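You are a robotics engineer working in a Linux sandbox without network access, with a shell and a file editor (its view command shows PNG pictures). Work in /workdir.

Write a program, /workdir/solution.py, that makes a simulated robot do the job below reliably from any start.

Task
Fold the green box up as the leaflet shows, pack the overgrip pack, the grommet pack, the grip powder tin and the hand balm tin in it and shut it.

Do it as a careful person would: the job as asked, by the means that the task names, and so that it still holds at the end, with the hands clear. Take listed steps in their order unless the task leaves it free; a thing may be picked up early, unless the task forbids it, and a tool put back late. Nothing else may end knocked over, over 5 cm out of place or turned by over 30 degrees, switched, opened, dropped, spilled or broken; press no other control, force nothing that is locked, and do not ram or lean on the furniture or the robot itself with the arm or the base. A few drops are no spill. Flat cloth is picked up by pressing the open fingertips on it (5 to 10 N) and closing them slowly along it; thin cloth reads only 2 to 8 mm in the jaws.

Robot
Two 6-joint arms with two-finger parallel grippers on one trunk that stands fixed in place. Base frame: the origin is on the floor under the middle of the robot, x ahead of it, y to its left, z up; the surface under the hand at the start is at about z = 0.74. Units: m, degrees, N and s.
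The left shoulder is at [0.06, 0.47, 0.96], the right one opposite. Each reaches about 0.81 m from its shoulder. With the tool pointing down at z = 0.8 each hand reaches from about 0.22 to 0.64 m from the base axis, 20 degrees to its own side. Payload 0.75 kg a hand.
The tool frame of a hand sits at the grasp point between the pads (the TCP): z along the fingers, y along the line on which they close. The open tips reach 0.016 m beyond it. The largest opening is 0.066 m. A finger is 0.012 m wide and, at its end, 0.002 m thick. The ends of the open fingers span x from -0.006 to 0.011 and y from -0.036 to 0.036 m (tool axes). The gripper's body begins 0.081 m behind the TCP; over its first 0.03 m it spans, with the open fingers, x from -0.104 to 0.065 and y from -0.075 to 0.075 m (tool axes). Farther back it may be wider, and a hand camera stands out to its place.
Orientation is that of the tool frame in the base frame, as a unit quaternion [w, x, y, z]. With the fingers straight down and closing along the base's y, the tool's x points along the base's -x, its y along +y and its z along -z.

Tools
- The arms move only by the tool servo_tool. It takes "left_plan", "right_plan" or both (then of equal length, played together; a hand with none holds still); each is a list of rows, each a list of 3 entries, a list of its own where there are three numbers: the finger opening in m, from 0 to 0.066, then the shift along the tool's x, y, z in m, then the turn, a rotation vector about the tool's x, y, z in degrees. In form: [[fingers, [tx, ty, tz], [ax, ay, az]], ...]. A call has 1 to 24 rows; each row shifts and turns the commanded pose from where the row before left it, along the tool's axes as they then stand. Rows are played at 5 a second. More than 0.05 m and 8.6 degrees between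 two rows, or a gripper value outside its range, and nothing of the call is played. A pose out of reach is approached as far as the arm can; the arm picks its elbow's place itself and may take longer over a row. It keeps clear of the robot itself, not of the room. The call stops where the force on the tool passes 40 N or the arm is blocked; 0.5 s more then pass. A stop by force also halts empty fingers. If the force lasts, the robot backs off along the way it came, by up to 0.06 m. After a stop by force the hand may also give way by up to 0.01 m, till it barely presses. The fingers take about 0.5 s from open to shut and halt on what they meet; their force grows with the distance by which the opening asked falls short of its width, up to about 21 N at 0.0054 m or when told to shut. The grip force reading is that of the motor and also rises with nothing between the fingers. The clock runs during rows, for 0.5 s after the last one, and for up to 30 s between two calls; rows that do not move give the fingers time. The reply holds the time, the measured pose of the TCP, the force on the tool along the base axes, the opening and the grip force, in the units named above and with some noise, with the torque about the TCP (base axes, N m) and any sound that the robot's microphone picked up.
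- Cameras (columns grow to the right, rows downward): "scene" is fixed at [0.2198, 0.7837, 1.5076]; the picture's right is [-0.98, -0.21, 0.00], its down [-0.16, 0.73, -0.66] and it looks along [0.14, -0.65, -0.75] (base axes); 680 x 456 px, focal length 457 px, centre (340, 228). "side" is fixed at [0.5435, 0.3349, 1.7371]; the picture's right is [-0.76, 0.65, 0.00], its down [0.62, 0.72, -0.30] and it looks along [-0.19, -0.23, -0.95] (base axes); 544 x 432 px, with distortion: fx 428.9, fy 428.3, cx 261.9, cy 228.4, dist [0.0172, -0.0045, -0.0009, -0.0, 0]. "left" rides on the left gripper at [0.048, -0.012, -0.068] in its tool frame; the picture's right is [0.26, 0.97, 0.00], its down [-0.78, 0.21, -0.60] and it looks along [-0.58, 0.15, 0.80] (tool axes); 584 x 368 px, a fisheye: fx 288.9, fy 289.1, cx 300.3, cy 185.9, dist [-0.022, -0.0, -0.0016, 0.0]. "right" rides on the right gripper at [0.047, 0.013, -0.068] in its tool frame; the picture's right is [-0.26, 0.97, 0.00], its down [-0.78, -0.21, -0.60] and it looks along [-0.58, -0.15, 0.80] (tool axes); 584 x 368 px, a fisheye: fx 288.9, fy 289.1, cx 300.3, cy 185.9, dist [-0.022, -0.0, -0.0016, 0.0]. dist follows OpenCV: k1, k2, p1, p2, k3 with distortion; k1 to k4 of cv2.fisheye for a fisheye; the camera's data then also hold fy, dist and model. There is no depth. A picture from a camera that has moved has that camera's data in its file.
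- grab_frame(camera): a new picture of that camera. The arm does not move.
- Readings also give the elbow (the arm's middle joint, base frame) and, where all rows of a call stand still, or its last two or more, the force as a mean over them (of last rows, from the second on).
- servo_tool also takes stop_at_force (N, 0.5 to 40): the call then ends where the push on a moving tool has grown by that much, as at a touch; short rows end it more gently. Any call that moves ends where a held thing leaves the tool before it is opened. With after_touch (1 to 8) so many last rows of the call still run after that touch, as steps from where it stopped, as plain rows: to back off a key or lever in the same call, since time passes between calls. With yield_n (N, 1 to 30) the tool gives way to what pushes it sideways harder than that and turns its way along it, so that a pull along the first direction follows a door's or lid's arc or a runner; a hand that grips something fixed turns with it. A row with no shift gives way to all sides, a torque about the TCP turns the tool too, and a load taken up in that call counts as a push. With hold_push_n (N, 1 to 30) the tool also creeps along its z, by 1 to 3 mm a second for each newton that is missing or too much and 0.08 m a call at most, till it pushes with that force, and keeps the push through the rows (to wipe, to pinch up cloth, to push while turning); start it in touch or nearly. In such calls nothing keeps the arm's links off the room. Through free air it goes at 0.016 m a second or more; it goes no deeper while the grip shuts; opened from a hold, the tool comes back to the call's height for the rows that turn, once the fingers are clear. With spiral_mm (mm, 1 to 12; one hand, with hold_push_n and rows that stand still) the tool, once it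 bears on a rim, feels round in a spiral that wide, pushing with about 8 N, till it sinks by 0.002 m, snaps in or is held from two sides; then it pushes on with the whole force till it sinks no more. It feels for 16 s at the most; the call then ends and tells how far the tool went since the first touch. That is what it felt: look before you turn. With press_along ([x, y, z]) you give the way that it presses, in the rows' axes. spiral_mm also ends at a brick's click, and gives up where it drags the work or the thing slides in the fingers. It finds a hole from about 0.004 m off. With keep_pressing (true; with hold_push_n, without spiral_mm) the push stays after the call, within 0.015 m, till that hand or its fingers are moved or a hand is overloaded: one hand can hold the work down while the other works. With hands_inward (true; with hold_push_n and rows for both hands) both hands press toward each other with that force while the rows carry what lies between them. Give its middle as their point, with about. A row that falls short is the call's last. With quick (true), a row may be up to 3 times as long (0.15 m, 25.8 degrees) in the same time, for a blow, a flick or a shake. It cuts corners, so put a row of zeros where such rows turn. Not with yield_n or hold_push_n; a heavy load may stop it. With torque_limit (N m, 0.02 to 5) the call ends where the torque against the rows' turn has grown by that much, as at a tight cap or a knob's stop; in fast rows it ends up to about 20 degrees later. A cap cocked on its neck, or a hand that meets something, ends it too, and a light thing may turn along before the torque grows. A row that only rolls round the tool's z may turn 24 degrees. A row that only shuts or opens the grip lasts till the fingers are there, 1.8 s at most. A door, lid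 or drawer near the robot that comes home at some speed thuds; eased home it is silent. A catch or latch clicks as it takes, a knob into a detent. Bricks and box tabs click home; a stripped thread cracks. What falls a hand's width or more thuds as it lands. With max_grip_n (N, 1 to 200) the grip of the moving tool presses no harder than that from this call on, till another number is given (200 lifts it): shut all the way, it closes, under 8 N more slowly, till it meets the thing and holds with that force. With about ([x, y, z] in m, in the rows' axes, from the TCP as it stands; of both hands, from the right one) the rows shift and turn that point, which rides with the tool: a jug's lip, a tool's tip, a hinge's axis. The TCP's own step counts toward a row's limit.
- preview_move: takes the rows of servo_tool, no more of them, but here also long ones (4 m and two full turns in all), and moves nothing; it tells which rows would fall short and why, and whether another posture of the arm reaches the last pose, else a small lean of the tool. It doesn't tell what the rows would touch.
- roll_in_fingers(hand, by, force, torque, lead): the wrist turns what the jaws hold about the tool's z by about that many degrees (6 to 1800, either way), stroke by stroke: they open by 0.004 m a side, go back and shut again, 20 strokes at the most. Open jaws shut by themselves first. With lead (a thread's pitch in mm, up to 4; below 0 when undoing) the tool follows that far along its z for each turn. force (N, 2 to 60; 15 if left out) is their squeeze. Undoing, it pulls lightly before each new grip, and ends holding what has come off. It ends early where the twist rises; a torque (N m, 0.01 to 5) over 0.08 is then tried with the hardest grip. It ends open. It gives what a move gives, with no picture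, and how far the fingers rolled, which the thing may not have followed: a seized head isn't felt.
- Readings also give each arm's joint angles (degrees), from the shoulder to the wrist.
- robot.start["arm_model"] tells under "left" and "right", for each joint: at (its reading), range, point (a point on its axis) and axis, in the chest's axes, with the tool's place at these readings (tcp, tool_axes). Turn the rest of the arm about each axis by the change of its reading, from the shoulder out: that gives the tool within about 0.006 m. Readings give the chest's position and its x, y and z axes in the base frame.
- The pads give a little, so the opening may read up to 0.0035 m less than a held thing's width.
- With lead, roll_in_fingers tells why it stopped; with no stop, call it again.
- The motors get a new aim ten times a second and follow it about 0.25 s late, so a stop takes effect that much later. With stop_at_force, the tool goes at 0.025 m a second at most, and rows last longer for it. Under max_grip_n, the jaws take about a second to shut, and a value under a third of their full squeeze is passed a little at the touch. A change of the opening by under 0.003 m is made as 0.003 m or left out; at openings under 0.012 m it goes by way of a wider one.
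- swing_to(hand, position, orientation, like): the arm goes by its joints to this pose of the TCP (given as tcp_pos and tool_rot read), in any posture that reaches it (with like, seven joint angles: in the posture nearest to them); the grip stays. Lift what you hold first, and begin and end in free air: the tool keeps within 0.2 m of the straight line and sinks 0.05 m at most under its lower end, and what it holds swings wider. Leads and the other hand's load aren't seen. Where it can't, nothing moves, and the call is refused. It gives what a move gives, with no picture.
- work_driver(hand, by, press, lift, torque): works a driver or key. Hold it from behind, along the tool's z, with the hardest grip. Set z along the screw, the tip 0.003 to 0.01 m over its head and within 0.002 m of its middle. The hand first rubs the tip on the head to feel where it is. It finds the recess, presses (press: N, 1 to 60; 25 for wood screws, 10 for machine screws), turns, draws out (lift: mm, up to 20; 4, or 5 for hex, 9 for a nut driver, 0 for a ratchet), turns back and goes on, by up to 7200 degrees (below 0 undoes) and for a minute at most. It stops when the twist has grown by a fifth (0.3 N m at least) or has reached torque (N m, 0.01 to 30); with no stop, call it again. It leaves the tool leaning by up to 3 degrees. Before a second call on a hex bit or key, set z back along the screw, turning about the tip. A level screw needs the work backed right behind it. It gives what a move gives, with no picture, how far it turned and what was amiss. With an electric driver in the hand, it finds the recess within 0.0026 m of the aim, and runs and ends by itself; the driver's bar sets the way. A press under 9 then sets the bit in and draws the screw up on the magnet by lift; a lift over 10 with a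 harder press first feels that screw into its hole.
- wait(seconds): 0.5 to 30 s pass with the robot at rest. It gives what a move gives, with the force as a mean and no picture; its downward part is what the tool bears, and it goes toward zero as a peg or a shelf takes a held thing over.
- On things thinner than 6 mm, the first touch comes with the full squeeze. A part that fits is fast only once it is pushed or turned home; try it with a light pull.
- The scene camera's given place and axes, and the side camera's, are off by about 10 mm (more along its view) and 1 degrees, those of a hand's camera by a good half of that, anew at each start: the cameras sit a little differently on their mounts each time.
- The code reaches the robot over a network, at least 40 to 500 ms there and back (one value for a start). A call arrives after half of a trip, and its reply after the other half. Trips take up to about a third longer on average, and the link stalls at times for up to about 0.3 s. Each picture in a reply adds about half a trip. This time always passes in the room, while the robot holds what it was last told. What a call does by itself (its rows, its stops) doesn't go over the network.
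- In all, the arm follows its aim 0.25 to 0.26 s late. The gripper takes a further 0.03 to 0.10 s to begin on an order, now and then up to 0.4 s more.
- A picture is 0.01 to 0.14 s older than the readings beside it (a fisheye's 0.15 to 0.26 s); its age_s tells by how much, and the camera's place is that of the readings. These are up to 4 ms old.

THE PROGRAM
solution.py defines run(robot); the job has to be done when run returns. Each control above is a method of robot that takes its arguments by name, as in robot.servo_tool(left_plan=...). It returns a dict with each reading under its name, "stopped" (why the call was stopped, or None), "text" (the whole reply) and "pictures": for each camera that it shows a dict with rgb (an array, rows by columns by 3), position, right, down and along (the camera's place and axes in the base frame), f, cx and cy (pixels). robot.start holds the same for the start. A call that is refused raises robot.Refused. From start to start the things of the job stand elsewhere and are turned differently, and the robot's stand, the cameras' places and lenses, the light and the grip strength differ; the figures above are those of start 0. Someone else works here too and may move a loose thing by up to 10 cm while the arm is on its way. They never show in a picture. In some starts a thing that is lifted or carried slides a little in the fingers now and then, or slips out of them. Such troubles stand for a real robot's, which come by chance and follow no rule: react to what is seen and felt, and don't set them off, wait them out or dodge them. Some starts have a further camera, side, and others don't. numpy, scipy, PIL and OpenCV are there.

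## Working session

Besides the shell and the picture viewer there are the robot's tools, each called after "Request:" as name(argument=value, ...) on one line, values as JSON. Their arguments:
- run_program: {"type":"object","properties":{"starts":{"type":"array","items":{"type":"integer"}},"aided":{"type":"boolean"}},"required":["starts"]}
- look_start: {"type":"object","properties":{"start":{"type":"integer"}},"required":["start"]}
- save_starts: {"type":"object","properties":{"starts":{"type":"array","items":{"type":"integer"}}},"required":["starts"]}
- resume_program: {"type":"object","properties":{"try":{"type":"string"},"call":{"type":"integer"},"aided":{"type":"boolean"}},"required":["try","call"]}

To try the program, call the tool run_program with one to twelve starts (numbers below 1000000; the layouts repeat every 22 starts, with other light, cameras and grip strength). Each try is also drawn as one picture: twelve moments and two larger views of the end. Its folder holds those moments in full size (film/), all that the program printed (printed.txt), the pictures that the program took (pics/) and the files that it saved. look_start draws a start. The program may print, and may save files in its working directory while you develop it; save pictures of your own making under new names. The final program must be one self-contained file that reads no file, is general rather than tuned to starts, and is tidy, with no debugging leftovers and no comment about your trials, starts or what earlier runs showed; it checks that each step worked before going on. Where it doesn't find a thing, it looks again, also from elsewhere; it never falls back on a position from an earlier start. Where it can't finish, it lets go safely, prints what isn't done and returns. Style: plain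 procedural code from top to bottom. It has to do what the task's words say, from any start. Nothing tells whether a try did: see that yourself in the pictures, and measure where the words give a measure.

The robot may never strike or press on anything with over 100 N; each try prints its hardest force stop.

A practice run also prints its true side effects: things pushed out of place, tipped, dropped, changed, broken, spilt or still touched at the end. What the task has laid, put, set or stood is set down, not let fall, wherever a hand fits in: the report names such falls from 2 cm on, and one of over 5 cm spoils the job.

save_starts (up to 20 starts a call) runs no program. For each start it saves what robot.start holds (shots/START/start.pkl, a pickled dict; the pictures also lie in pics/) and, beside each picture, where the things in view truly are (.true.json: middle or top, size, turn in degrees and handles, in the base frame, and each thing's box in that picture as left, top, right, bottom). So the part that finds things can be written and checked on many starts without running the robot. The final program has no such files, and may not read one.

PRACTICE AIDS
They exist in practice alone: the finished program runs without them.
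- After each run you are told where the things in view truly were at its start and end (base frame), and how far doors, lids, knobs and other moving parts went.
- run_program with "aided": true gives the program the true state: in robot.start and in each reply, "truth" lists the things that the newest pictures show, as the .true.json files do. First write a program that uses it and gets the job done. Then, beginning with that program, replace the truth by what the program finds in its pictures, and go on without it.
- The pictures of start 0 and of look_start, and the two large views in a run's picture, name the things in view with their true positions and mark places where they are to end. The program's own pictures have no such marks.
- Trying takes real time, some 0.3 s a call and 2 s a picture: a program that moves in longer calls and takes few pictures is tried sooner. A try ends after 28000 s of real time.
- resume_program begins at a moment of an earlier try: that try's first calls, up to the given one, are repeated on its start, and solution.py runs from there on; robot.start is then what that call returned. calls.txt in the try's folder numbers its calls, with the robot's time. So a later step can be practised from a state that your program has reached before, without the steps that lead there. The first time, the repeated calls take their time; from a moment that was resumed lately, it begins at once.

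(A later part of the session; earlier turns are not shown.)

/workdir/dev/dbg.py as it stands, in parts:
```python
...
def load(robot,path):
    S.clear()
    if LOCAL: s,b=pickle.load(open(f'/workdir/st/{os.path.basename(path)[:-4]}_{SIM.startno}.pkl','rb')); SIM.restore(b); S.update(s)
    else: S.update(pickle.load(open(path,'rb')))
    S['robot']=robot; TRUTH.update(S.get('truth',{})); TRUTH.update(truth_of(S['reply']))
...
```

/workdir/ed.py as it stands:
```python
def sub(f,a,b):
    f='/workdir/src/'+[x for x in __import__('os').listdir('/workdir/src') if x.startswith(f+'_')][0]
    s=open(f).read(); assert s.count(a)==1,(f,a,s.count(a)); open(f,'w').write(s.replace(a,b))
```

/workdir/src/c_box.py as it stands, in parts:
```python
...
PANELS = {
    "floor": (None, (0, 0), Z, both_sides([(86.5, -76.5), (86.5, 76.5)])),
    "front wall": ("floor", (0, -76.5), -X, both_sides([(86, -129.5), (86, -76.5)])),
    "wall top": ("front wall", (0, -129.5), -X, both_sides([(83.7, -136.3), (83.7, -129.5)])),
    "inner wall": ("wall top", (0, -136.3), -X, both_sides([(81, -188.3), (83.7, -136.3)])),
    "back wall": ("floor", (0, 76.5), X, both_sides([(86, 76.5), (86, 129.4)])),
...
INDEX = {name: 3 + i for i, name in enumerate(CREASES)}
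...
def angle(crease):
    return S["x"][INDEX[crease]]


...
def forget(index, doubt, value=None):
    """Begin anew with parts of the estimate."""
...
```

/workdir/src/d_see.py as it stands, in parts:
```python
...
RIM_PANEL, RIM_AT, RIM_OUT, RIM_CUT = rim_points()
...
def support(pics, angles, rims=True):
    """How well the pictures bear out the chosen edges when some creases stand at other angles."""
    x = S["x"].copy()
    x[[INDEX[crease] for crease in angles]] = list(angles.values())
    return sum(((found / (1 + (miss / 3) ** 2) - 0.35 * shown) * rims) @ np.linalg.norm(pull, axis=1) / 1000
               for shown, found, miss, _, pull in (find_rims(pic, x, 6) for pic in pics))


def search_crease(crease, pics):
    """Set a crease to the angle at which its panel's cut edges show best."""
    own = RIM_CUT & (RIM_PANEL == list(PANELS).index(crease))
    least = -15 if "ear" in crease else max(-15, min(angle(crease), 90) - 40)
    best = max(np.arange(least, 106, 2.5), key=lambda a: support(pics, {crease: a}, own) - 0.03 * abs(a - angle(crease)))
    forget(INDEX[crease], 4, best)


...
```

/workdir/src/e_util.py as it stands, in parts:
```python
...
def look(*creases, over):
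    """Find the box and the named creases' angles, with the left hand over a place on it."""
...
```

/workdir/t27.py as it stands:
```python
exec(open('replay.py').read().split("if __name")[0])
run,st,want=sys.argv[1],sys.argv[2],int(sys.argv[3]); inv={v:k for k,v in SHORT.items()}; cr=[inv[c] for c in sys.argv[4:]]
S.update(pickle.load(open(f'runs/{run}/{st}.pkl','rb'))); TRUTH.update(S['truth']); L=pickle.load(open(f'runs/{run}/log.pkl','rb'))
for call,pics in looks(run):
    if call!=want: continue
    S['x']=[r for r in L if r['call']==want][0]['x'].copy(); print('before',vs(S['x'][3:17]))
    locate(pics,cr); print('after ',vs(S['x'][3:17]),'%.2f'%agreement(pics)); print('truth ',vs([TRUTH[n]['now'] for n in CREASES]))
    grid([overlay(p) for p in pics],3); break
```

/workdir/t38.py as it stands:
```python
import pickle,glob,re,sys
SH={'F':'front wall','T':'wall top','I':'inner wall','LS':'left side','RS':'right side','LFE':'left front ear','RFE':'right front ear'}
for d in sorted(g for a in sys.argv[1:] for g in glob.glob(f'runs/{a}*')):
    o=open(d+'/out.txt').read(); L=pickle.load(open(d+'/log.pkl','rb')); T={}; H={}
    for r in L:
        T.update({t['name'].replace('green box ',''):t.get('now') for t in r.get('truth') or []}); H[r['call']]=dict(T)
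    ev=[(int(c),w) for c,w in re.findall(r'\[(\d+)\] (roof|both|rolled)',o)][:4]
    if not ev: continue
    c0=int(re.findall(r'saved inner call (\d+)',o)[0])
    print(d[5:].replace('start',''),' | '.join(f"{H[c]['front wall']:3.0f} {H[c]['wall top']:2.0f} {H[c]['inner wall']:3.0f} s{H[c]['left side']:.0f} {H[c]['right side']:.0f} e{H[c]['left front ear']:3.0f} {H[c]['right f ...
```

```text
truly, at the end (base frame, m): green box middle [0.375, 0.087, 0.742], turned -7.0 degrees; overgrip pack middle [0.35, 0.122, 0.754], turned 83.0 degrees; green box inside top [0.375, 0.089, 0.743], turned -7.0 degrees; grommet pack middle [0.406, 0.12, 0.753], turned 84.0 degrees; grip powder tin middle [0.337, 0.066, 0.753], turned 20.0 degrees; hand balm tin middle [0.399, 0.063, 0.753], turned 51.0 degrees; goods board middle [0.329, -0.181, 0.746], turned -4.0 degrees; green box wall top middle [0.366, 0.014, 0.795], turned to 80.6 degrees (shut 90.0, open 0.0); green box front wall middle [0.366, 0.011, 0.768], turned to 89.5 degrees (shut 90.0, open 0.0); green box inner wall middle [0.367, 0.018, 0.769], turned to 98.5 degrees (shut 90.0, open 0.0); green box left side middle [0.29, 0.097, 0.768], turned to 91.4 degrees (shut 90.0, open 0.0); green box left back ear middle [0.327, 0.169, 0.767], turned to 86.1 degrees (shut 90.0, open 0.0); green box right back ear middle [0.441, 0.156, 0.769], turned to 84.1 degrees (shut 90.0, open 0.0); green box right side middle [0.461, 0.077, 0.768], turned to 88.8 degrees (shut 90.0, open 0.0); green box back wall middle [0.387, 0.19, 0.742], turned to -0.0 degrees (shut 90.0, open 0.0); green box left lid wing middle [0.32, 0.3, 0.762], turned to 97.9 degrees (shut 90.0, open 0.0)
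truly, parts that move: green box left side turns from 90 (shut) to 0 (open) degrees: -0 at the start, -0 to 146 on the way, 91.4 at the end; green box left front ear turns from 90 (shut) to 0 (open) degrees: -0 at the start, -21.9 to 147.8 on the way, 89.6 at the end; green box front wall turns from 90 (shut) to 0 (open) degrees: -0 at the start, -0.4 to 92.4 on the way, 89.5 at the end; green box wall top turns from 90 (shut) to 0 (open) degrees: -0 at the start, -0.7 to 82.4 on the way, 80.6 at the end; green box left back ear turns from 90 (shut) to 0 (open) degrees: 0 at the start, -22.2 to 147.5 on the way, 86.1 at the end; green box back wall turns from 90 (shut) to 0 (open) degrees: -0 at the start, -2 to 0.2 on the way, -0 at the end; green box inner wall turns from 90 (shut) to 0 (open) degrees: -0 at the start, -0.1 to 124.9 on the way, 98.5 at the end; green box right side turns from 90 (shut) to 0 (open) degrees: -0 at the start, -0.1 to 142.9 on the way, 88.8 at the end
survey 50; fold_sides 203; fold_ears 336; inner 425; lock_front 467; fold_lid_flaps 627; pack 745; ion.py", line 1608, in run
    f(); save(f.__name__)
    ~^^
  File "solution.py", line 1496, in shut_lid
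    raise RuntimeError("the lid does not stay shut")
RuntimeError: the lid does not stay shut

start 109: the program ran to its end; ended at 1612 s after 805 calls; force stops 0; side effects: none; picture: runs/060_start109/film.png
truly, at the start (base frame, m): green box middle [0.317, 0.144, 0.741], turned -12.0 degrees; overgrip pack middle [0.441, -0.254, 0.758], turned -167.0 degrees; green box inside top [0.317, 0.146, 0.743], turned -12.0 degrees; grommet pack middle [0.364, -0.272, 0.758], turned -167.0 degrees; grip powder tin middle [0.419, -0.151, 0.758], turned -167.0 degrees; hand balm tin middle [0.341, -0.17, 0.758], turned -167.0 degrees; green box front wall middle [0.295, 0.043, 0.741], turned to -0.0 degrees (shut 90.0, open 0.0); green box right front ear middle [0.405, 0.02, 0.741], turned to -0.0 degrees (shut 90.0, open 0.0); green box wall top middle [0.288, 0.014, 0.741], turned to -0.0 degrees (shut 90.0, open 0.0); green box right side middle [0.427, 0.12, 0.741], turned to -0.0 degrees (shut 90.0, open 0.0); green box inner wall middle [0.282, -0.014, 0.741], turned to -0.0 degrees (shut 90.0, open 0.0); green box left front ear middle [0.184, 0.069, 0.741], turned to -0.0 degrees (shut 90.0, open 0.0); goods board middle [0.392, -0.209, 0.746], turned -167.0 degrees; green box left side middle [0.206, 0.169, 0.741], turned to -0.0 degrees (shut 90.0, open 0.0); green box back wall middle [0.339, 0.245, 0.741], turned to -0.0 degrees (shut 90.0, open 0.0); green box right back ear middle [0.449, 0.22, 0.741], turned to 0.0 degrees (shut 90.0, open 0.0)
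truly, at the end (base frame, m): green box middle [0.366, 0.102, 0.741], turned -5.0 degrees; green box inside top [0.367, 0.103, 0.743], turned -5.0 degrees; goods board middle [0.392, -0.209, 0.746], turned -167.0 degrees; green box lid middle [0.367, 0.109, 0.791], turned to 94.8 degrees (shut 90.0, open 0.0); green box wall top middle [0.36, 0.029, 0.795], turned to 78.6 degrees (shut 90.0, open 0.0); green box front wall middle [0.359, 0.025, 0.768], turned to 89.6 degrees (shut 90.0, open 0.0); green box left lid wing middle [0.287, 0.114, 0.771], turned to 94.8 degrees (shut 90.0, open 0.0); green box inner wall middle [0.36, 0.032, 0.77], turned to 100.5 degrees (shut 90.0, open 0.0); green box left side middle [0.281, 0.11, 0.768], turned to 91.4 degrees (shut 90.0, open 0.0); green box lid flap middle [0.361, 0.037, 0.766], turned to 84.9 degrees (shut 90.0, open 0.0); green box back wall middle [0.374, 0.179, 0.768], turned to 87.8 degrees (shut 90.0, open 0.0); green box right lid wing middle [0.447, 0.099, 0.771], turned to 94.9 degrees (shut 90.0, open 0.0); green box right side middle [0.453, 0.094, 0.768], turned to 89.7 degrees (shut 90.0, open 0.0); box leaflet middle [0.67, 0.209, 0.873], turned -98.0 degrees; red t-shirt middle [0.667, -0.394, 0.772], its own corners (two of the hem, then the upper outer ends) [[0.746, -0.39, 0.741], [0.674, -0.398, 0.741], [0.618, -0.296, 0.741], [0.722, -0.471, 0.741]], the middle of its top edge [0.583, -0.372, 0.745], 21% lying open
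truly, parts that move: green box front wall turns from 90 (shut) to 0 (open) degrees: -0 at the start, -0.1 to 90.9 on the way, 89.6 at the end; green box right front ear turns from 90 (shut) to 0 (open) degrees: -0 at the start, -21.2 to 146.1 on the way, 89.6 at the end; green box wall top turns from 90 (shut) to 0 (open) degrees: -0 at the start, -0 to 80.8 on the way, 78.6 at the end; green box right side turns from 90 (shut) to 0 (open) degrees: -0 at the start, -0 to 145.7 on the way, 89.7 at the end; green box inner wall turns from 90 (shut) to 0 (open) degrees: -0 at the start, -0 to 127.6 on the way, 100.5 at the end; green box left front ear turns from 90 (shut) to 0 (open) degrees: -0 at the start, -22.6 to 146.9 on the way, 89.6 at the end; green box left side turns from 90 (shut) to 0 (open) degrees: -0 at the start, -0 to 146.2 on the way, 91.4 at the end; green box back wall turns from 90 (shut) to 0 (open) degrees: -0 at the start, -2.3 to 90.4 on the way, 87.8 at the end
survey 50; fold_sides 167; fold_ears 290; inner 356; inner 396; lock_front 432; fold_lid_flaps 636; pack 754; shut_lid 805; DONE

start 110: the program ran to its end; ended at 1665 s after 736 calls; force stops 0; side effects: none; picture: runs/060_start110/film.png
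truly, at the start (base frame, m): green box middle [0.35, 0.233, 0.741], turned -27.0 degrees; overgrip pack middle [0.346, -0.09, 0.758], turned -2.0 degrees; green box inside top [0.35, 0.234, 0.743], turned -27.0 degrees; grommet pack middle [0.426, -0.092, 0.758], turned -2.0 degrees; grip powder tin middle [0.342, -0.195, 0.758], turned -2.0 degrees; hand balm tin middle [0.422, -0.197, 0.758], turned -2.0 degrees; goods board middle [0.383, -0.146, 0.746], turned -2.0 degrees; green box front wall middle [0.303, 0.141, 0.741], turned to -0.0 degrees (shut 90.0, open 0.0); green box wall top middle [0.289, 0.114, 0.741], turned to -0.0 degrees (shut 90.0, open 0.0); green box right front ear middle [0.404, 0.09, 0.741], turned to -0.0 degrees (shut 90.0, open 0.0); green box inner wall middle [0.276, 0.088, 0.741], turned to -0.0 degrees (shut 90.0, open 0.0); green box right side middle [0.451, 0.182, 0.741], turned to -0.0 degrees (shut 90.0, open 0.0); green box left front ear middle [0.202, 0.193, 0.741], turned to -0.0 degrees (shut 90.0, open 0.0); green box left side middle [0.249, 0.284, 0.741], turned to -0.0 degrees (shut 90.0, open 0.0); box leaflet middle [0.64, 0.123, 0.873], turned -102.0 degrees; green box back wall middle [0.396, 0.325, 0.741], turned to -0.0 degrees (shut 90.0, open 0.0)
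truly, at the end (base frame, m): green box middle [0.379, 0.088, 0.741], turned -9.0 degrees; overgrip pack middle [0.354, 0.124, 0.753], turned 82.0 degrees; green box inside top [0.379, 0.09, 0.743], turned -9.0 degrees; grommet pack middle [0.414, 0.115, 0.753], turned 82.0 degrees; grip powder tin middle [0.344, 0.067, 0.753], turned 51.0 degrees; hand balm tin middle [0.405, 0.062, 0.753], turned 52.0 degrees; goods board middle [0.383, -0.146, 0.746], turned -2.0 degrees; green box wall top middle [0.368, 0.016, 0.795], turned to 85.3 degrees (shut 90.0, open 0.0); green box lid middle [0.38, 0.095, 0.791], turned to 94.8 degrees (shut 90.0, open 0.0); green box front wall middle [0.367, 0.012, 0.768], turned to 89.5 degrees (shut 90.0, open 0.0); green box inner wall middle [0.368, 0.019, 0.769], turned to 93.9 degrees (shut 90.0, open 0.0); green box left front ear middle [0.312, 0.024, 0.767], turned to 89.6 degrees (shut 90.0, open 0.0); green box left lid wing middle [0.3, 0.105, 0.771], turned to 94.5 degrees (shut 90.0, open 0.0); green box lid flap middle [0.369, 0.024, 0.766], turned to 84.9 degrees (shut 90.0, open 0.0); green box left side middle [0.294, 0.101, 0.768], turned to 91.4 degrees (shut 90.0, open 0.0); green box right front ear middle [0.424, 0.007, 0.768], turned to 89.6 degrees (shut 90.0, open 0.0)
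truly, parts that move: green box front wall turns from 90 (shut) to 0 (open) degrees: -0 at the start, -0.1 to 91.1 on the way, 89.5 at the end; green box wall top turns from 90 (shut) to 0 (open) degrees: -0 at the start, -0 to 94.4 on the way, 85.3 at the end; green box right front ear turns from 90 (shut) to 0 (open) degrees: -0 at the start, -13.5 to 144.6 on the way, 89.6 at the end; green box inner wall turns from 90 (shut) to 0 (open) degrees: -0 at the start, -0 to 109.7 on the way, 93.9 at the end; green box right side turns from 90 (shut) to 0 (open) degrees: -0 at the start, -0 to 142.8 on the way, 89.7 at the end; green box left front ear turns from 90 (shut) to 0 (open) degrees: -0 at the start, -23.2 to 149.4 on the way, 89.6 at the end; green box left side turns from 90 (shut) to 0 (open) degrees: -0 at the start, -0 to 146.4 on the way, 91.4 at the end; green box back wall turns from 90 (shut) to 0 (open) degrees: -0 at the start, -0.6 to 90.4 on the way, 87.8 at the end
survey 49; fold_sides 147; fold_ears 269; inner 329; lock_front 370; fold_lid_flaps 573; pack 687; shut_lid 736; DONE

start 111: the program ran to its end; ended at 1 s after 2 calls; force stops 0; side effects: none; picture: runs/060_start111/film.png
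truly, at the start (base frame, m): green box middle [0.375, 0.03, 0.741], turned 4.0 degrees; overgrip pack middle [0.418, -0.375, 0.758], turned 148.0 degrees; green box inside top [0.374, 0.032, 0.743], turned 4.0 degrees; grommet pack middle [0.35, -0.332, 0.758], turned 148.0 degrees; grip powder tin middle [0.475, -0.287, 0.758], turned 148.0 degrees; hand balm tin middle [0.407, -0.244, 0.758], turned 148.0 degrees; goods board middle [0.415, -0.308, 0.746], turned 148.0 degrees; green box left side middle [0.262, 0.022, 0.741], turned to -0.0 degrees (shut 90.0, open 0.0); green box inner wall middle [0.386, -0.132, 0.741], turned to -0.0 degrees (shut 90.0, open 0.0); green box left front ear middle [0.269, -0.08, 0.741], turned to -0.0 degrees (shut 90.0, open 0.0); green box front wall middle [0.382, -0.073, 0.741], turned to -0.0 degrees (shut 90.0, open 0.0); green box wall top middle [0.384, -0.103, 0.741], turned to -0.0 degrees (shut 90.0, open 0.0); green box left back ear middle [0.255, 0.125, 0.741], turned to 0.0 degrees (shut 90.0, open 0.0); green box back wall middle [0.367, 0.133, 0.741], turned to -0.0 degrees (shut 90.0, open 0.0); green box right side middle [0.487, 0.038, 0.741], turned to -0.0 degrees (shut 90.0, open 0.0); green box right front ear middle [0.494, -0.064, 0.741], turned to -0.0 degrees (shut 90.0, open 0.0)
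truly, at the end (base frame, m): green box middle [0.375, 0.03, 0.741], turned 4.0 degrees; overgrip pack middle [0.418, -0.375, 0.758], turned 148.0 degrees; green box inside top [0.374, 0.032, 0.743], turned 4.0 degrees; grommet pack middle [0.35, -0.332, 0.758], turned 148.0 degrees; grip powder tin middle [0.475, -0.287, 0.758], turned 148.0 degrees; hand balm tin middle [0.407, -0.244, 0.758], turned 148.0 degrees; goods board middle [0.415, -0.308, 0.746], turned 148.0 degrees; green box left side middle [0.262, 0.022, 0.741], turned to -0.0 degrees (shut 90.0, open 0.0); green box left front ear middle [0.269, -0.08, 0.741], turned to -0.0 degrees (shut 90.0, open 0.0); green box inner wall middle [0.386, -0.132, 0.741], turned to -0.0 degrees (shut 90.0, open 0.0); green box front wall middle [0.382, -0.073, 0.741], turned to -0.0 degrees (shut 90.0, open 0.0); green box wall top middle [0.384, -0.103, 0.741], turned to -0.0 degrees (shut 90.0, open 0.0); green box left back ear middle [0.255, 0.125, 0.741], turned to 0.0 degrees (shut 90.0, open 0.0); green box back wall middle [0.367, 0.133, 0.741], turned to -0.0 degrees (shut 90.0, open 0.0); green box right side middle [0.487, 0.038, 0.741], turned to -0.0 degrees (shut 90.0, open 0.0); green box right front ear middle [0.494, -0.064, 0.741], turned to -0.0 degrees (shut 90.0, open 0.0)
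truly, parts that move: green box left side turns from 90 (shut) to 0 (open) degrees: -0 at the start, -0 to -0 on the way, -0 at the end; green box inner wall turns from 90 (shut) to 0 (open) degrees: -0 at the start, -0 to -0 on the way, -0 at the end; green box left front ear turns from 90 (shut) to 0 (open) degrees: -0 at the start, -0 to -0 on the way, -0 at the end; green box front wall turns from 90 (shut) to 0 (open) degrees: -0 at the start, -0 to -0 on the way, -0 at the end; green box wall top turns from 90 (shut) to 0 (open) degrees: -0 at the start, -0 to -0 on the way, -0 at the end; green box left back ear turns from 90 (shut) to 0 (open) degrees: 0 at the start, 0 to 0 on the way, 0 at the end; green box back wall turns from 90 (shut) to 0 (open) degrees: -0 at the start, -0 to -0 on the way, -0 at the end; green box right side turns from 90 (shut) to 0 (open) degrees: -0 at the start, -0 to -0 on the way, -0 at the end
 68, in call
           ~~~~~~~~~~~~^^
Refused: it found no way there; nothing moved
```

```bash
cd /workdir; grep -l "no side" runs/060_*/out.txt | sed 's/.*start//; s/\/.*//' | tr '\n' ' '; for d in runs/060_*; do echo "== ${d#runs/060_start} $(grep -E "SETBACK|REACH" $d/out.txt | grep -v "no side" | sed -E 's/\(the readings.*//; s/the force on the tool passed its limit at//; s/stopped in //; s/out of reach, approached as far as the arm can//' | cut -c1-100 | head -5| tr '\n' ' ')"; done; python t38.py 060; tail -n 12 runs/060_start111/out.txt | head -8; ./lg 060_start106 105 215
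```

```text
100 103 104 105 106 110 == 100 [117] SETBACK row 8 (left hand):  40 N  [130] SETBACK row 2 (left hand):  42 N  
== 101 [597] SETBACK row 6 (left hand):  51 N  [834] SETBACK the hand balm tin is not in the hand:    
== 102 
== 103 
== 104 [472] SETBACK row 3 (left hand):  42 N  
== 105 
== 106 
== 107 [126] SETBACK row 2 (left hand):  40 N  [472] SETBACK row 17 (left hand):  40 N  
== 108 
== 109 [377] SETBACK the inner wall is not down:    
== 110 REACH [': row 16 (row 16: the arm would meet the other arm; short by 0.004 m and 0.0 degrees)'] 
== 111 
060_100   0 41   1 s86 86 e 84  84 |  84 60   5 s85 84 e 89  89 |  91 71  10 s86 86 e 98  98 |  90 97  13 s90 90 e 91  92 |  89 97  63 s90 90 e 90  90
060_101   0 33  11 s86 87 e 85  84 |  89 44  14 s85 85 e 91  91 |  91 62  20 s85 85 e 96  96 |  91 90  25 s89 89 e 94  94 |  89 96  65 s90 90 e 90  90
060_102   0  1  42 s86 85 e 86  83 |  92  9  57 s85 83 e107 102 |  91 11  77 s85 83 e 96  94 |  90 10 115 s85 83 e 90  91 |  90 36 122 s86 86 e 90  90
060_103   0 15  30 s86 85 e 85  84 |  91 24  36 s85 84 e 96  94 |  91 33  54 s85 84 e 94  93 |  91 43  78 s85 84 e 93  94 |  90 50 115 s87 87 e 90  90
060_104   0 33   9 s87 86 e 85  84 |  86 47  12 s86 85 e 89  89 |  91 63  18 s86 86 e 95  96 |  91 92  22 s90 90 e 94  94 |  89 97  63 s90 90 e 90  90
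060_105   0 20  24 s86 86 e 85  84 |  92 33  28 s84 84 e106 104 |  91 42  43 s84 84 e103 101 |  91 60  62 s86 86 e 94  94 |  90 66 114 s88 88 e 90  90
060_107   0  5  35 s86 86 e 86  85 |  92 15  44 s84 84 e116 114 |  91 18  68 s84 84 e103 103 |  90 17 106 s84 84 e 91  91 |  90 37 119 s86 86 e 90  90
060_108   0  1  42 s85 84 e 86  84 |  92  9  52 s84 83 e114 108 |  91 11  76 s84 82 e100  98 |  90 10 112 s83 83 e 91  91 |  90 30 118 s86 85 e 90  90
060_109   0  1  43 s86 86 e 86  85 |  91  9  57 s85 84 e 98  96 |  91 11  77 s85 84 e 92  92 |  90 10 114 s85 84 e 90  90 |  90 41 124 s87 87 e 90  90
060_110   0 27  16 s86 84 e 87  84 |  90 36  19 s86 83 e 91  93 |  91 56  27 s85 84 e101  98 |  91 73  42 s87 87 e 95  95 |  89 94  66 s90 90 e 90  90
    ~~~~~^^^^^^^^^^^^^^^^^^^^^^^^^^^^^^^^^^^^^^^^^^^^^^^^^^^^^^^^^^^^^^^^^
  File "solution.py", line 219, in swing
    take_readings(S["robot"].swing_to(hand=hand, position=p.tolist(), orientation=[cos(half), *unit(spin) * sin(half)]))
                  ~~~~~~~~~~~~~~~~~~~^^^^^^^^^^^^^^^^^^^^^^^^^^^^^^^^^^^^^^^^^^^^^^^^^^^^^^^^^^^^^^^^^^^^^^^^^^^^^^^^^^
  File "solution.py", line 1551, in g
    v=f(**k); S['calls']=S.get('calls',0)+1
[107] pinched: RS=89 x=308 y=171 |l miss 0,-2,2 g2/26 F 15,-8,-4  [110] bent: RS=144 RFE=-16 RBE=-16 x=306 y=173 |l miss 2,1,3 g4/8 F 2,1,15  [116] look 0.86 err 2,1,1: RS=84 RFE=-4 RBE=-4 x=310  [119] pinched: RS=88 y=171 |l miss -2,0,-1 g2/26 F 15,-8,-6  [125] look 0.82 err 2,2,0 RS~80(84): RS=84 x=391 y=195 yaw=-8  [130] rocked: LS=51 |l miss -1,1,1 g56/3 F -15,8,22  [136] look 0.93 err 2,2,0 RS~79(84): LS=25  [140] STOP: LS=50 x=401 y=193 stopped in row 19 (left hand): the held thing left the tool; the commanded pose is now the measured one  [140] rocked: |l miss 0,0,0 g50/0 F 0,0,2 stopped in row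 19 (left hand): the held thing left the tool; the commanded pose is now the measured one  [146] look 0.31 0.92 err 2,2,1 RS~78(84): LS=27 x=406 y=191  [150] STOP: LS=57 x=416 yaw=-6 stopped in row 19 (left hand): the held thing left the tool; the commanded pose is now the measured one  [150] rocked: |l miss 0,0,0 g49/0 F 1,-0,0 stopped in row 19 (left hand): the held thing left the tool; the commanded pose is now the measured one  [156] look 0.35 0.34 0.38 err -14,4,-1 RS~78(83): LS=29 x=422 y=189  [160] look 0.94 err 2,1,0:  [164] rocked: LS=77 |l miss -2,0,-1 g47/0 F -16,8,24  [170] look 0.92 err 1,2,0: LS=42 x=424  [175] upright: LS=109 x=422 |l miss -3,1,0 g12/0 F -13,7,19  [181] look 0.82 err 1,2,1 LS~19(60): LS=60 RS=83 x=427 y=187  [184] pinched: RS=87 x=430 y=185 tilt=2 |l miss -1,-0,-1 g2/26 F 22,-11,-5  [190] look 0.74 0.74 0.74 err 1,2,1 LS~24(60): RS=84 x=392 y=195 yaw=-9 tilt=0  [194] rocked: LS=80 x=390 |l miss 1,0,-1 g48/0 F -11,5,22  [200] look 0.83 err 1,2,1 LS~23(60): LS=60  [204] rocked: LS=77 |l miss 0,1,-0 g50/0 F -13,6,20  [210] look 0.83 err 1,1,1 LS~22(60) RS~78(84): LS=60  [214] rocked: LS=76 |l miss -0,2,-1 g50/0 F -13,7,21  
```

```bash
cd /workdir && python t27.py 060_start106 survey 181 LS; ./lg 060_start108 560 627; ./lg 060_start108 745 800;  ./lg 060_start109 356 432; ./lg 060_start101 812 868
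```

```text
before -0,0,0,0,0,-0,61,-0,-0,-0,83,-0,-0,0
after  -0,0,0,0,0,-0,19,-0,-0,-0,83,-0,-0,0 0.82
truth  0,-0,-0,-0,0,0,60,0,0,0,83,-3,-4,0
[561] look 0.85 err 3,4,0 RW~94(77): LW=98 RW=77  [565] rocked: Fl=20 |l miss -1,2,-1 g48/0 F -9,8,20  [572] look 0.88 err 1,4,0 RBE~89(84):  [576] rocked: Fl=62 RBE=84 y=101 |l miss -1,4,-1 g45/0 F -10,11,19  [583] look 0.88 err 1,4,0 RBE~90(84): Fl=31 y=99  [588] upright: Fl=100 |l miss -2,7,-0 g13/0 F -8,9,17  [595] look 0.88 err 2,4,0 RBE~90(84): Fl=55 x=373 y=94  [600] look 0.89 err 1,4,0:  [605] look 0.90 err 2,4,0:  [610] look 0.87 err 3,4,0:  [615] look 0.90 err 2,3,0:  [620] upright: RW=110 x=376 |l miss 1,-1,-0 g13/0 F 10,-4,11  [627] look 0.90 err 3,4,1: RW=96 x=373  
[745] spot hand balm tin 0.97 in 29,-25,3 err 1,4,0 -49:  [751] look 0.86 err 2,5,1:  [755] hold: LS=91 y=93 |r miss 0,-0,-0 g2/33 F 1,0,8  [761] lifted: Fl=49 y=91 |l miss -1,-4,-0 g0/18 F -16,16,-4  [763] set:  [765] up: Fl=55 |l miss -2,-1,-4 g0/26 F 12,3,-10  [766] up: |l miss -1,-3,-5 g0/26 F 15,3,-8  [767] up: |l miss -4,-2,-4 g0/26 F 6,1,-7  [768] up: |l miss -2,-3,-3 g0/26 F -13,3,4  [769] up: |l miss -2,-3,-1 g46/0 F 0,1,-7  [770] up: |l miss -1,-2,-2 g46/0 F -1,2,-8  [772] up: |l miss -2,-2,-3 g43/0 F -15,7,-0  [773] up: |l miss -1,-2,-4 g43/0 F -16,10,-2  [774] up: |l miss -1,-2,-5 g43/0 F -16,13,-2  [775] up: |l miss -2,-3,-3 g43/0 F -17,15,-2  [776] up: |l miss -2,-2,-3 g43/0 F 17,-11,-4  [778] taken: |r miss -1,0,-5 g44/0 F 1,5,5  [780] backed: |l miss -2,-1,-1 g60/0 F -10,5,6  [781] guided: LBE=88 |r miss -0,2,-1 g34/0 F 1,4,5 |l miss -1,-2,-0 g60/0 F -7,4,5  [782] let go: LBE=86 y=87 |r miss 0,-2,-5 g66/0 F 7,21,-4  [783] press: |r miss -0,-3,-6 g66/0 F 1,2,5  [784] press: |r miss -0,-3,-6 g66/0 F 1,3,5  [785] pressed: |r miss -1,-5,-10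 g66/0 F -1,-2,2  [796] look 244.53 187.44 123.41 98.30 37.67 39.74 44.45 60.88 122.62 err 3,4,1 B~96(-0) Lid~84(0) Fl~81(55) LW~92(98) RBE~90(84):  
[356] look 0.93 err -2,-1,0: RS=86 x=360 y=208 yaw=-10  [364] roof: F=91 T=9 I=57 LS=85 RS=84 LFE=98 RFE=96 |r miss 1,1,-1 g0/19 F 0,-12,8  [366] roof: T=11 I=77 LFE=92 RFE=92 |r miss 0,0,-2 g0/19 F -0,-10,8  [369] both: T=10 I=114 LFE=90 RFE=90 |l miss -1,1,-2 g41/0 F 16,-11,-2  [371] rolled: T=41 I=124 LS=87 RS=87 x=365 y=204 |l miss 4,-1,7 g16/15 F -15,12,10  [373] pinched: T=22 I=127 B=-2 x=362 y=198 tilt=4 |l miss 1,-0,-1 g31/25 F -16,13,4  [375] pinched: x=360 |l miss -1,-1,0 g31/24 F -16,11,3  [377] pinched: F=89 T=16 LS=88 RS=88 |l miss 0,0,-0 g34/24 F -16,11,4  [377] SETBACK the inner wall is not down:  [391] look 0.69 0.69 0.69 err -5,-5,-1 F~-0(52) T~-0(17) I~43(76): F=52 I=76 B=-0 LS=86 RS=86 LFE=86 RFE=85 x=363 y=212 tilt=0  [396] look 0.95 err -3,-1,0 T~-0(17) I~90(76) LFE~80(86) LBE~23(86) RFE~90(85):  [402] roof: F=69 T=23 I=91 LFE=88 RFE=92 |r miss 2,-1,-3 g0/17 F 0,-9,7  [404] roof: F=76 T=25 I=98 LS=90 RS=90 RFE=89 |r miss 2,-1,-4 g0/17 F -1,-8,9  [407] both: I=99 y=210 |l miss -1,-10,5 g42/2 F 14,-17,2  [409] rolled: F=91 T=49 I=125 LFE=90 RFE=90 x=365 |l miss 2,-1,3 g11/16 F -13,11,4  [418] press 19: T=62 I=116 x=374 y=197 yaw=-8 |r miss -1,-2,0 g0/19 F -0,-3,17 |l miss 1,-3,2 g10/2 F 6,-5,0  [419] press 25: T=67 I=112 |r miss -1,-2,-0 g0/19 F 0,6,19 |l miss 1,-3,2 g10/2 F 6,-5,-0  [420] press 30: T=81 I=99 B=-1 |r miss -2,-3,-2 g0/18 F 2,2,24 |l miss 1,-3,2 g10/2 F 5,-4,0 ['click, click'] [432] look 0.89 err -3,-1,-0 LBE~23(86): T=79 I=100 B=-0 y=110  
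[817] spot grip powder tin 0.95 in -32,-23,3 err 3,-3,0 -42:  [821] spot grip powder tin 0.94 in -32,-23,3 err 3,-3,0 -42:  [831] spot hand balm tin 0.99 in -47,-256,8 err 4,-3,0 -21:  [834] gripped: |r miss -1,-1,-2 g32/0 F -1,2,5  [834] SETBACK the hand balm tin is not in the hand:  [842] spot hand balm tin 0.20 in -62,-279,8 err -105,19,-0 -21:  [852] spot hand balm tin 0.95 in 48,-286,8 err 3,-3,-0 -21:  [855] gripped: |r miss -1,-2,-2 g39/8 F -4,-5,3  [864] spot hand balm tin 0.99 in 28,-23,3 err 3,-4,-0 -74:  [868] spot hand balm tin 0.99 in 29,-23,3 err 3,-4,0 -74:  
```

View /workdir/v/m.png

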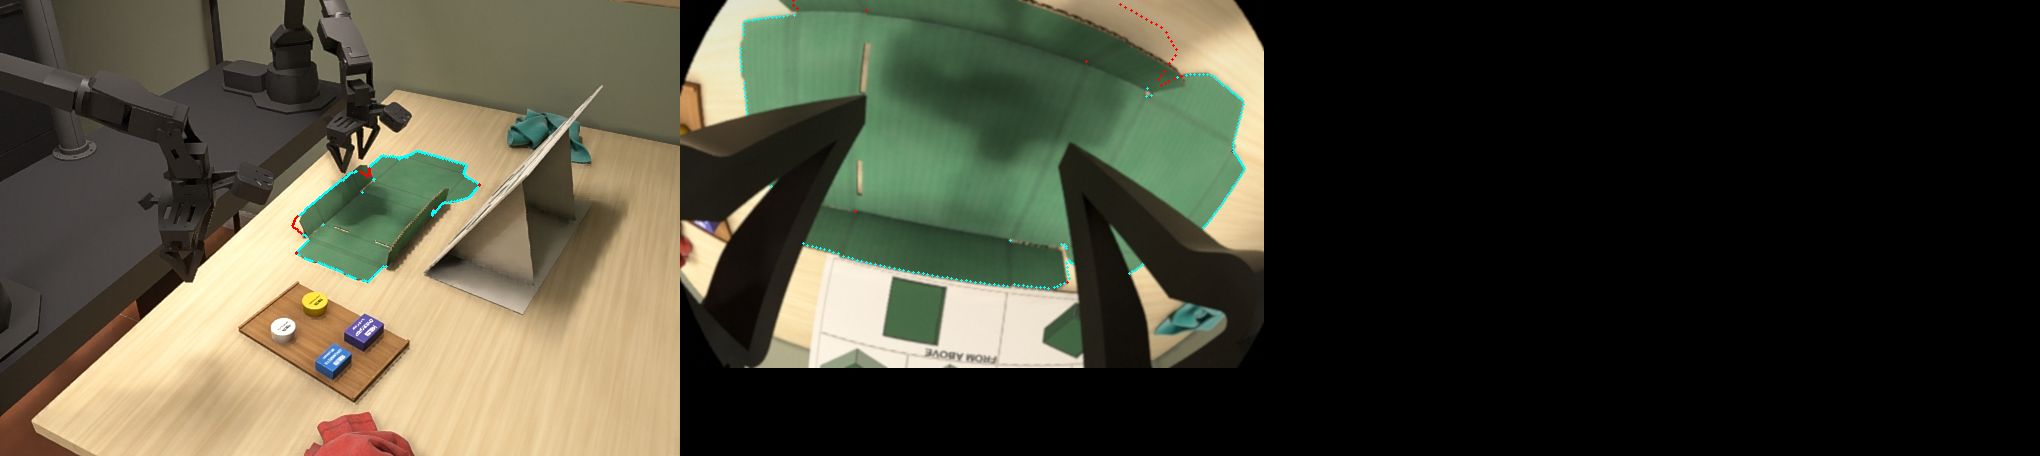

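```bash
cd /workdir && python - <<'E'
from ed import sub
sub('d','''def search_crease(crease, pics):
    """Set a crease to the angle at which its panel's cut edges show best."""
    own = RIM_CUT & (RIM_PANEL == list(PANELS).index(crease))
    least = -15 if "ear" in crease else max(-15, min(angle(crease), 90) - 40)
    best = max(np.arange(least, 106, 2.5), key=lambda a: support(pics, {crease: a}, own) - 0.03 * abs(a - angle(crease)))
    forget(INDEX[crease], 4, best)
''','''def search_creases(creases, pics):
    """Set creases to the angles at which the cut edges of their panels, and of flat ones on them, show best."""
    def range_of(crease):
        least = -15 if "ear" in crease or len(creases) > 1 else max(-15, min(angle(crease), 90) - 40)
        return np.arange(least, 106, 2.5 * len(creases))

    def score(angles):
        change = sum(abs(a - angle(crease)) for crease, a in zip(creases, angles))
        return support(pics, dict(zip(creases, angles)), own) - 0.03 * change

    panels = [name in creases or parent in creases and angle(name) < 5 for name, (parent, *_) in PANELS.items()]
    own = RIM_CUT & np.array(panels)[RIM_PANEL]
    forget([INDEX[crease] for crease in creases], 4, max(product(*map(range_of, creases)), key=score))
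''')
sub('d','''    for crease in creases:
        search_crease(crease, pics)
''','''    for crease in creases:
        search_creases([crease] + ["inner wall"] * (crease == "front wall"), pics)
''')
sub('a','''from contextlib import contextmanager, suppress
''','''from contextlib import contextmanager, suppress
from itertools import product
''')
sub('f','look(crease, over=root - 20 * out[:2])','look(crease, over=(root[0] - 20 * abs(out[0]), root[1] - 20 * out[1]))')
E
python t27.py 060_start106 survey 181 LS; time python t27.py 060_start109 fold_ears 391 F I LS RS; for c in 397 483; do python t27.py 057_start22 fold_ears $c F I LS RS; done
python - <<'E'
import pickle,glob,re
for d in sorted(glob.glob('runs/060_*')):
    m=re.findall(r'\[(\d+)\] lifted',open(d+'/out.txt').read())
    if m: L={r['call']:r for r in pickle.load(open(d+'/log.pkl','rb'))}; print([round(L[int(m[0])-k]['left_opening']*1e3,1) for k in (2,1,0)],end=' ')
E
```

```text
before -0,0,0,0,0,-0,61,-0,-0,-0,83,-0,-0,0
after  -0,0,0,0,0,-0,60,-0,-0,-0,83,-0,-0,0 0.92
truth  0,-0,-0,-0,0,0,60,0,0,0,83,-3,-4,0
before -0,-0,43,-0,-0,0,87,85,86,0,86,83,85,-0
after  54,-0,90,-0,-0,0,87,85,85,0,85,83,85,-0 0.91
truth  52,17,76,-0,-0,0,86,86,86,0,86,85,86,0
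before -0,-0,40,-0,0,-0,86,84,85,0,83,84,85,-0
after  57,-0,42,-0,0,-0,68,84,85,0,67,85,86,-0 0.95
truth  57,1,41,0,-0,0,69,86,86,0,67,86,85,0
before 46,-0,64,-0,0,-0,85,85,85,-0,84,86,84,-0
after  58,-0,91,-0,0,-0,68,85,84,-0,66,86,85,-0 0.96
truth  56,10,83,-0,-0,0,69,96,85,0,66,96,84,0
[1.7, 1.7, 1.7] [1.8, 1.8, 1.8] [1.9, 1.9, 1.9] [1.7, 1.7, 1.7] [1.8, 1.8, 1.8] [1.8, 1.8, 1.8] [2.1, 2.1, 2.1] [0.0, 0.0, 0.0] [2.0, 2.0, 2.0] [1.8, 1.8, 1.8] 
real	0m15.131s
user	0m14.994s
sys	0m0.060s
```

```bash
cd /workdir && for d in runs/057_* runs/060_*; do grep -A3 "rolled" $d/out.txt | grep -E "rolled|pinched" | head -n 2 | sed -E 's/ (L|R)[A-Z]+=[-0-9]+//g; s/ (x|y|yaw|B)=[-0-9]+//g; s/\[[0-9]+\] //; s/ F [-0-9,]+//' | tr '\n' ' '; echo ${d#runs/}; done | grep rolled | sort -t= -k2
```

```text
rolled: T=30 I=118 |l miss 4,-0,17 g22/26   pinched: T=50 I=125 tilt=2 |l miss -1,-0,-0 g12/25   060_start108
rolled: T=37 I=119 |l miss 5,-1,11 g21/22   pinched: T=53 I=124 |l miss 0,-1,-0 g10/18   060_start107
rolled: T=41 I=124 |l miss 4,-1,7 g16/15   pinched: T=22 I=127 tilt=4 |l miss 1,-0,-1 g31/25   060_start109
rolled: T=47 I=124 |l miss 3,1,7 g12/22   057_start41
rolled: I=64 |l miss 5,1,8 g20/24   pinched: T=71 I=109 |l miss 3,1,3 g8/20   057_start30
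rolled: F=89 I=62 |l miss 2,3,8 g20/19   pinched: T=79 I=90 |l miss 1,2,2 g19/15   057_start20
rolled: F=89 I=63 |l miss 3,2,8 g20/31   pinched: T=76 I=104 |l miss 2,0,2 g8/29   060_start100
rolled: F=89 I=63 |l miss 4,1,9 g19/29   pinched: T=72 I=108 |l miss 1,-0,3 g8/24   057_start27
rolled: F=89 I=64 |l miss 3,1,7 g20/30   pinched: T=71 I=110 |l miss -1,-1,-1 g8/27   057_start34
rolled: F=89 T=93 I=69 |l miss 4,2,6 g19/30   pinched: T=70 I=110 |l miss 1,-0,-0 g8/24   057_start29
rolled: F=89 T=94 I=66 |l miss 2,5,6 g20/32   pinched: T=71 I=109 |l miss -1,10,-1 g8/24   060_start110
rolled: F=89 T=95 I=65 |l miss 3,0,8 g19/32   pinched: T=71 I=109 |l miss 1,-1,0 g8/27   057_start18
rolled: F=89 T=95 I=66 |l miss 4,0,6 g20/29   pinched: T=71 I=109 |l miss 0,-0,-1 g8/23   057_start32
rolled: F=89 T=96 I=65 |l miss 3,1,7 g20/27   pinched: T=70 I=110 |l miss 2,-1,3 g8/27   060_start101
rolled: F=89 T=97 I=63 |l miss 3,4,8 g19/28   pinched: T=71 I=109 |l miss 1,2,3 g8/18   060_start104
rolled: F=89 T=97 I=63 |l miss 4,1,8 g20/29   pinched: T=71 I=109 |l miss 3,-0,3 g8/25   057_start31
rolled: F=90 T=33 I=121 |l miss 5,0,10 g23/16   pinched: T=48 I=125 tilt=2 |l miss -0,-1,0 g13/19   057_start35
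rolled: F=90 T=36 I=122 |l miss 5,-3,14 g18/24   pinched: T=55 I=124 |l miss 1,-2,-0 g8/30   060_start102
rolled: F=90 T=50 I=115 |l miss 6,-2,9 g16/20   pinched: T=58 I=121 |l miss 1,-2,-2 g8/24   060_start103
rolled: F=90 T=66 I=114 |l miss 1,-1,4 g8/32   060_start105
rolled: F=91 T=51 I=124 |l miss 5,-4,9 g10/30   057_start21
rolled: |l miss -0,1,1 g2/31   rolled: F=97 T=25 I=154 |l miss 2,-8,19 g6/23   057_start22
```

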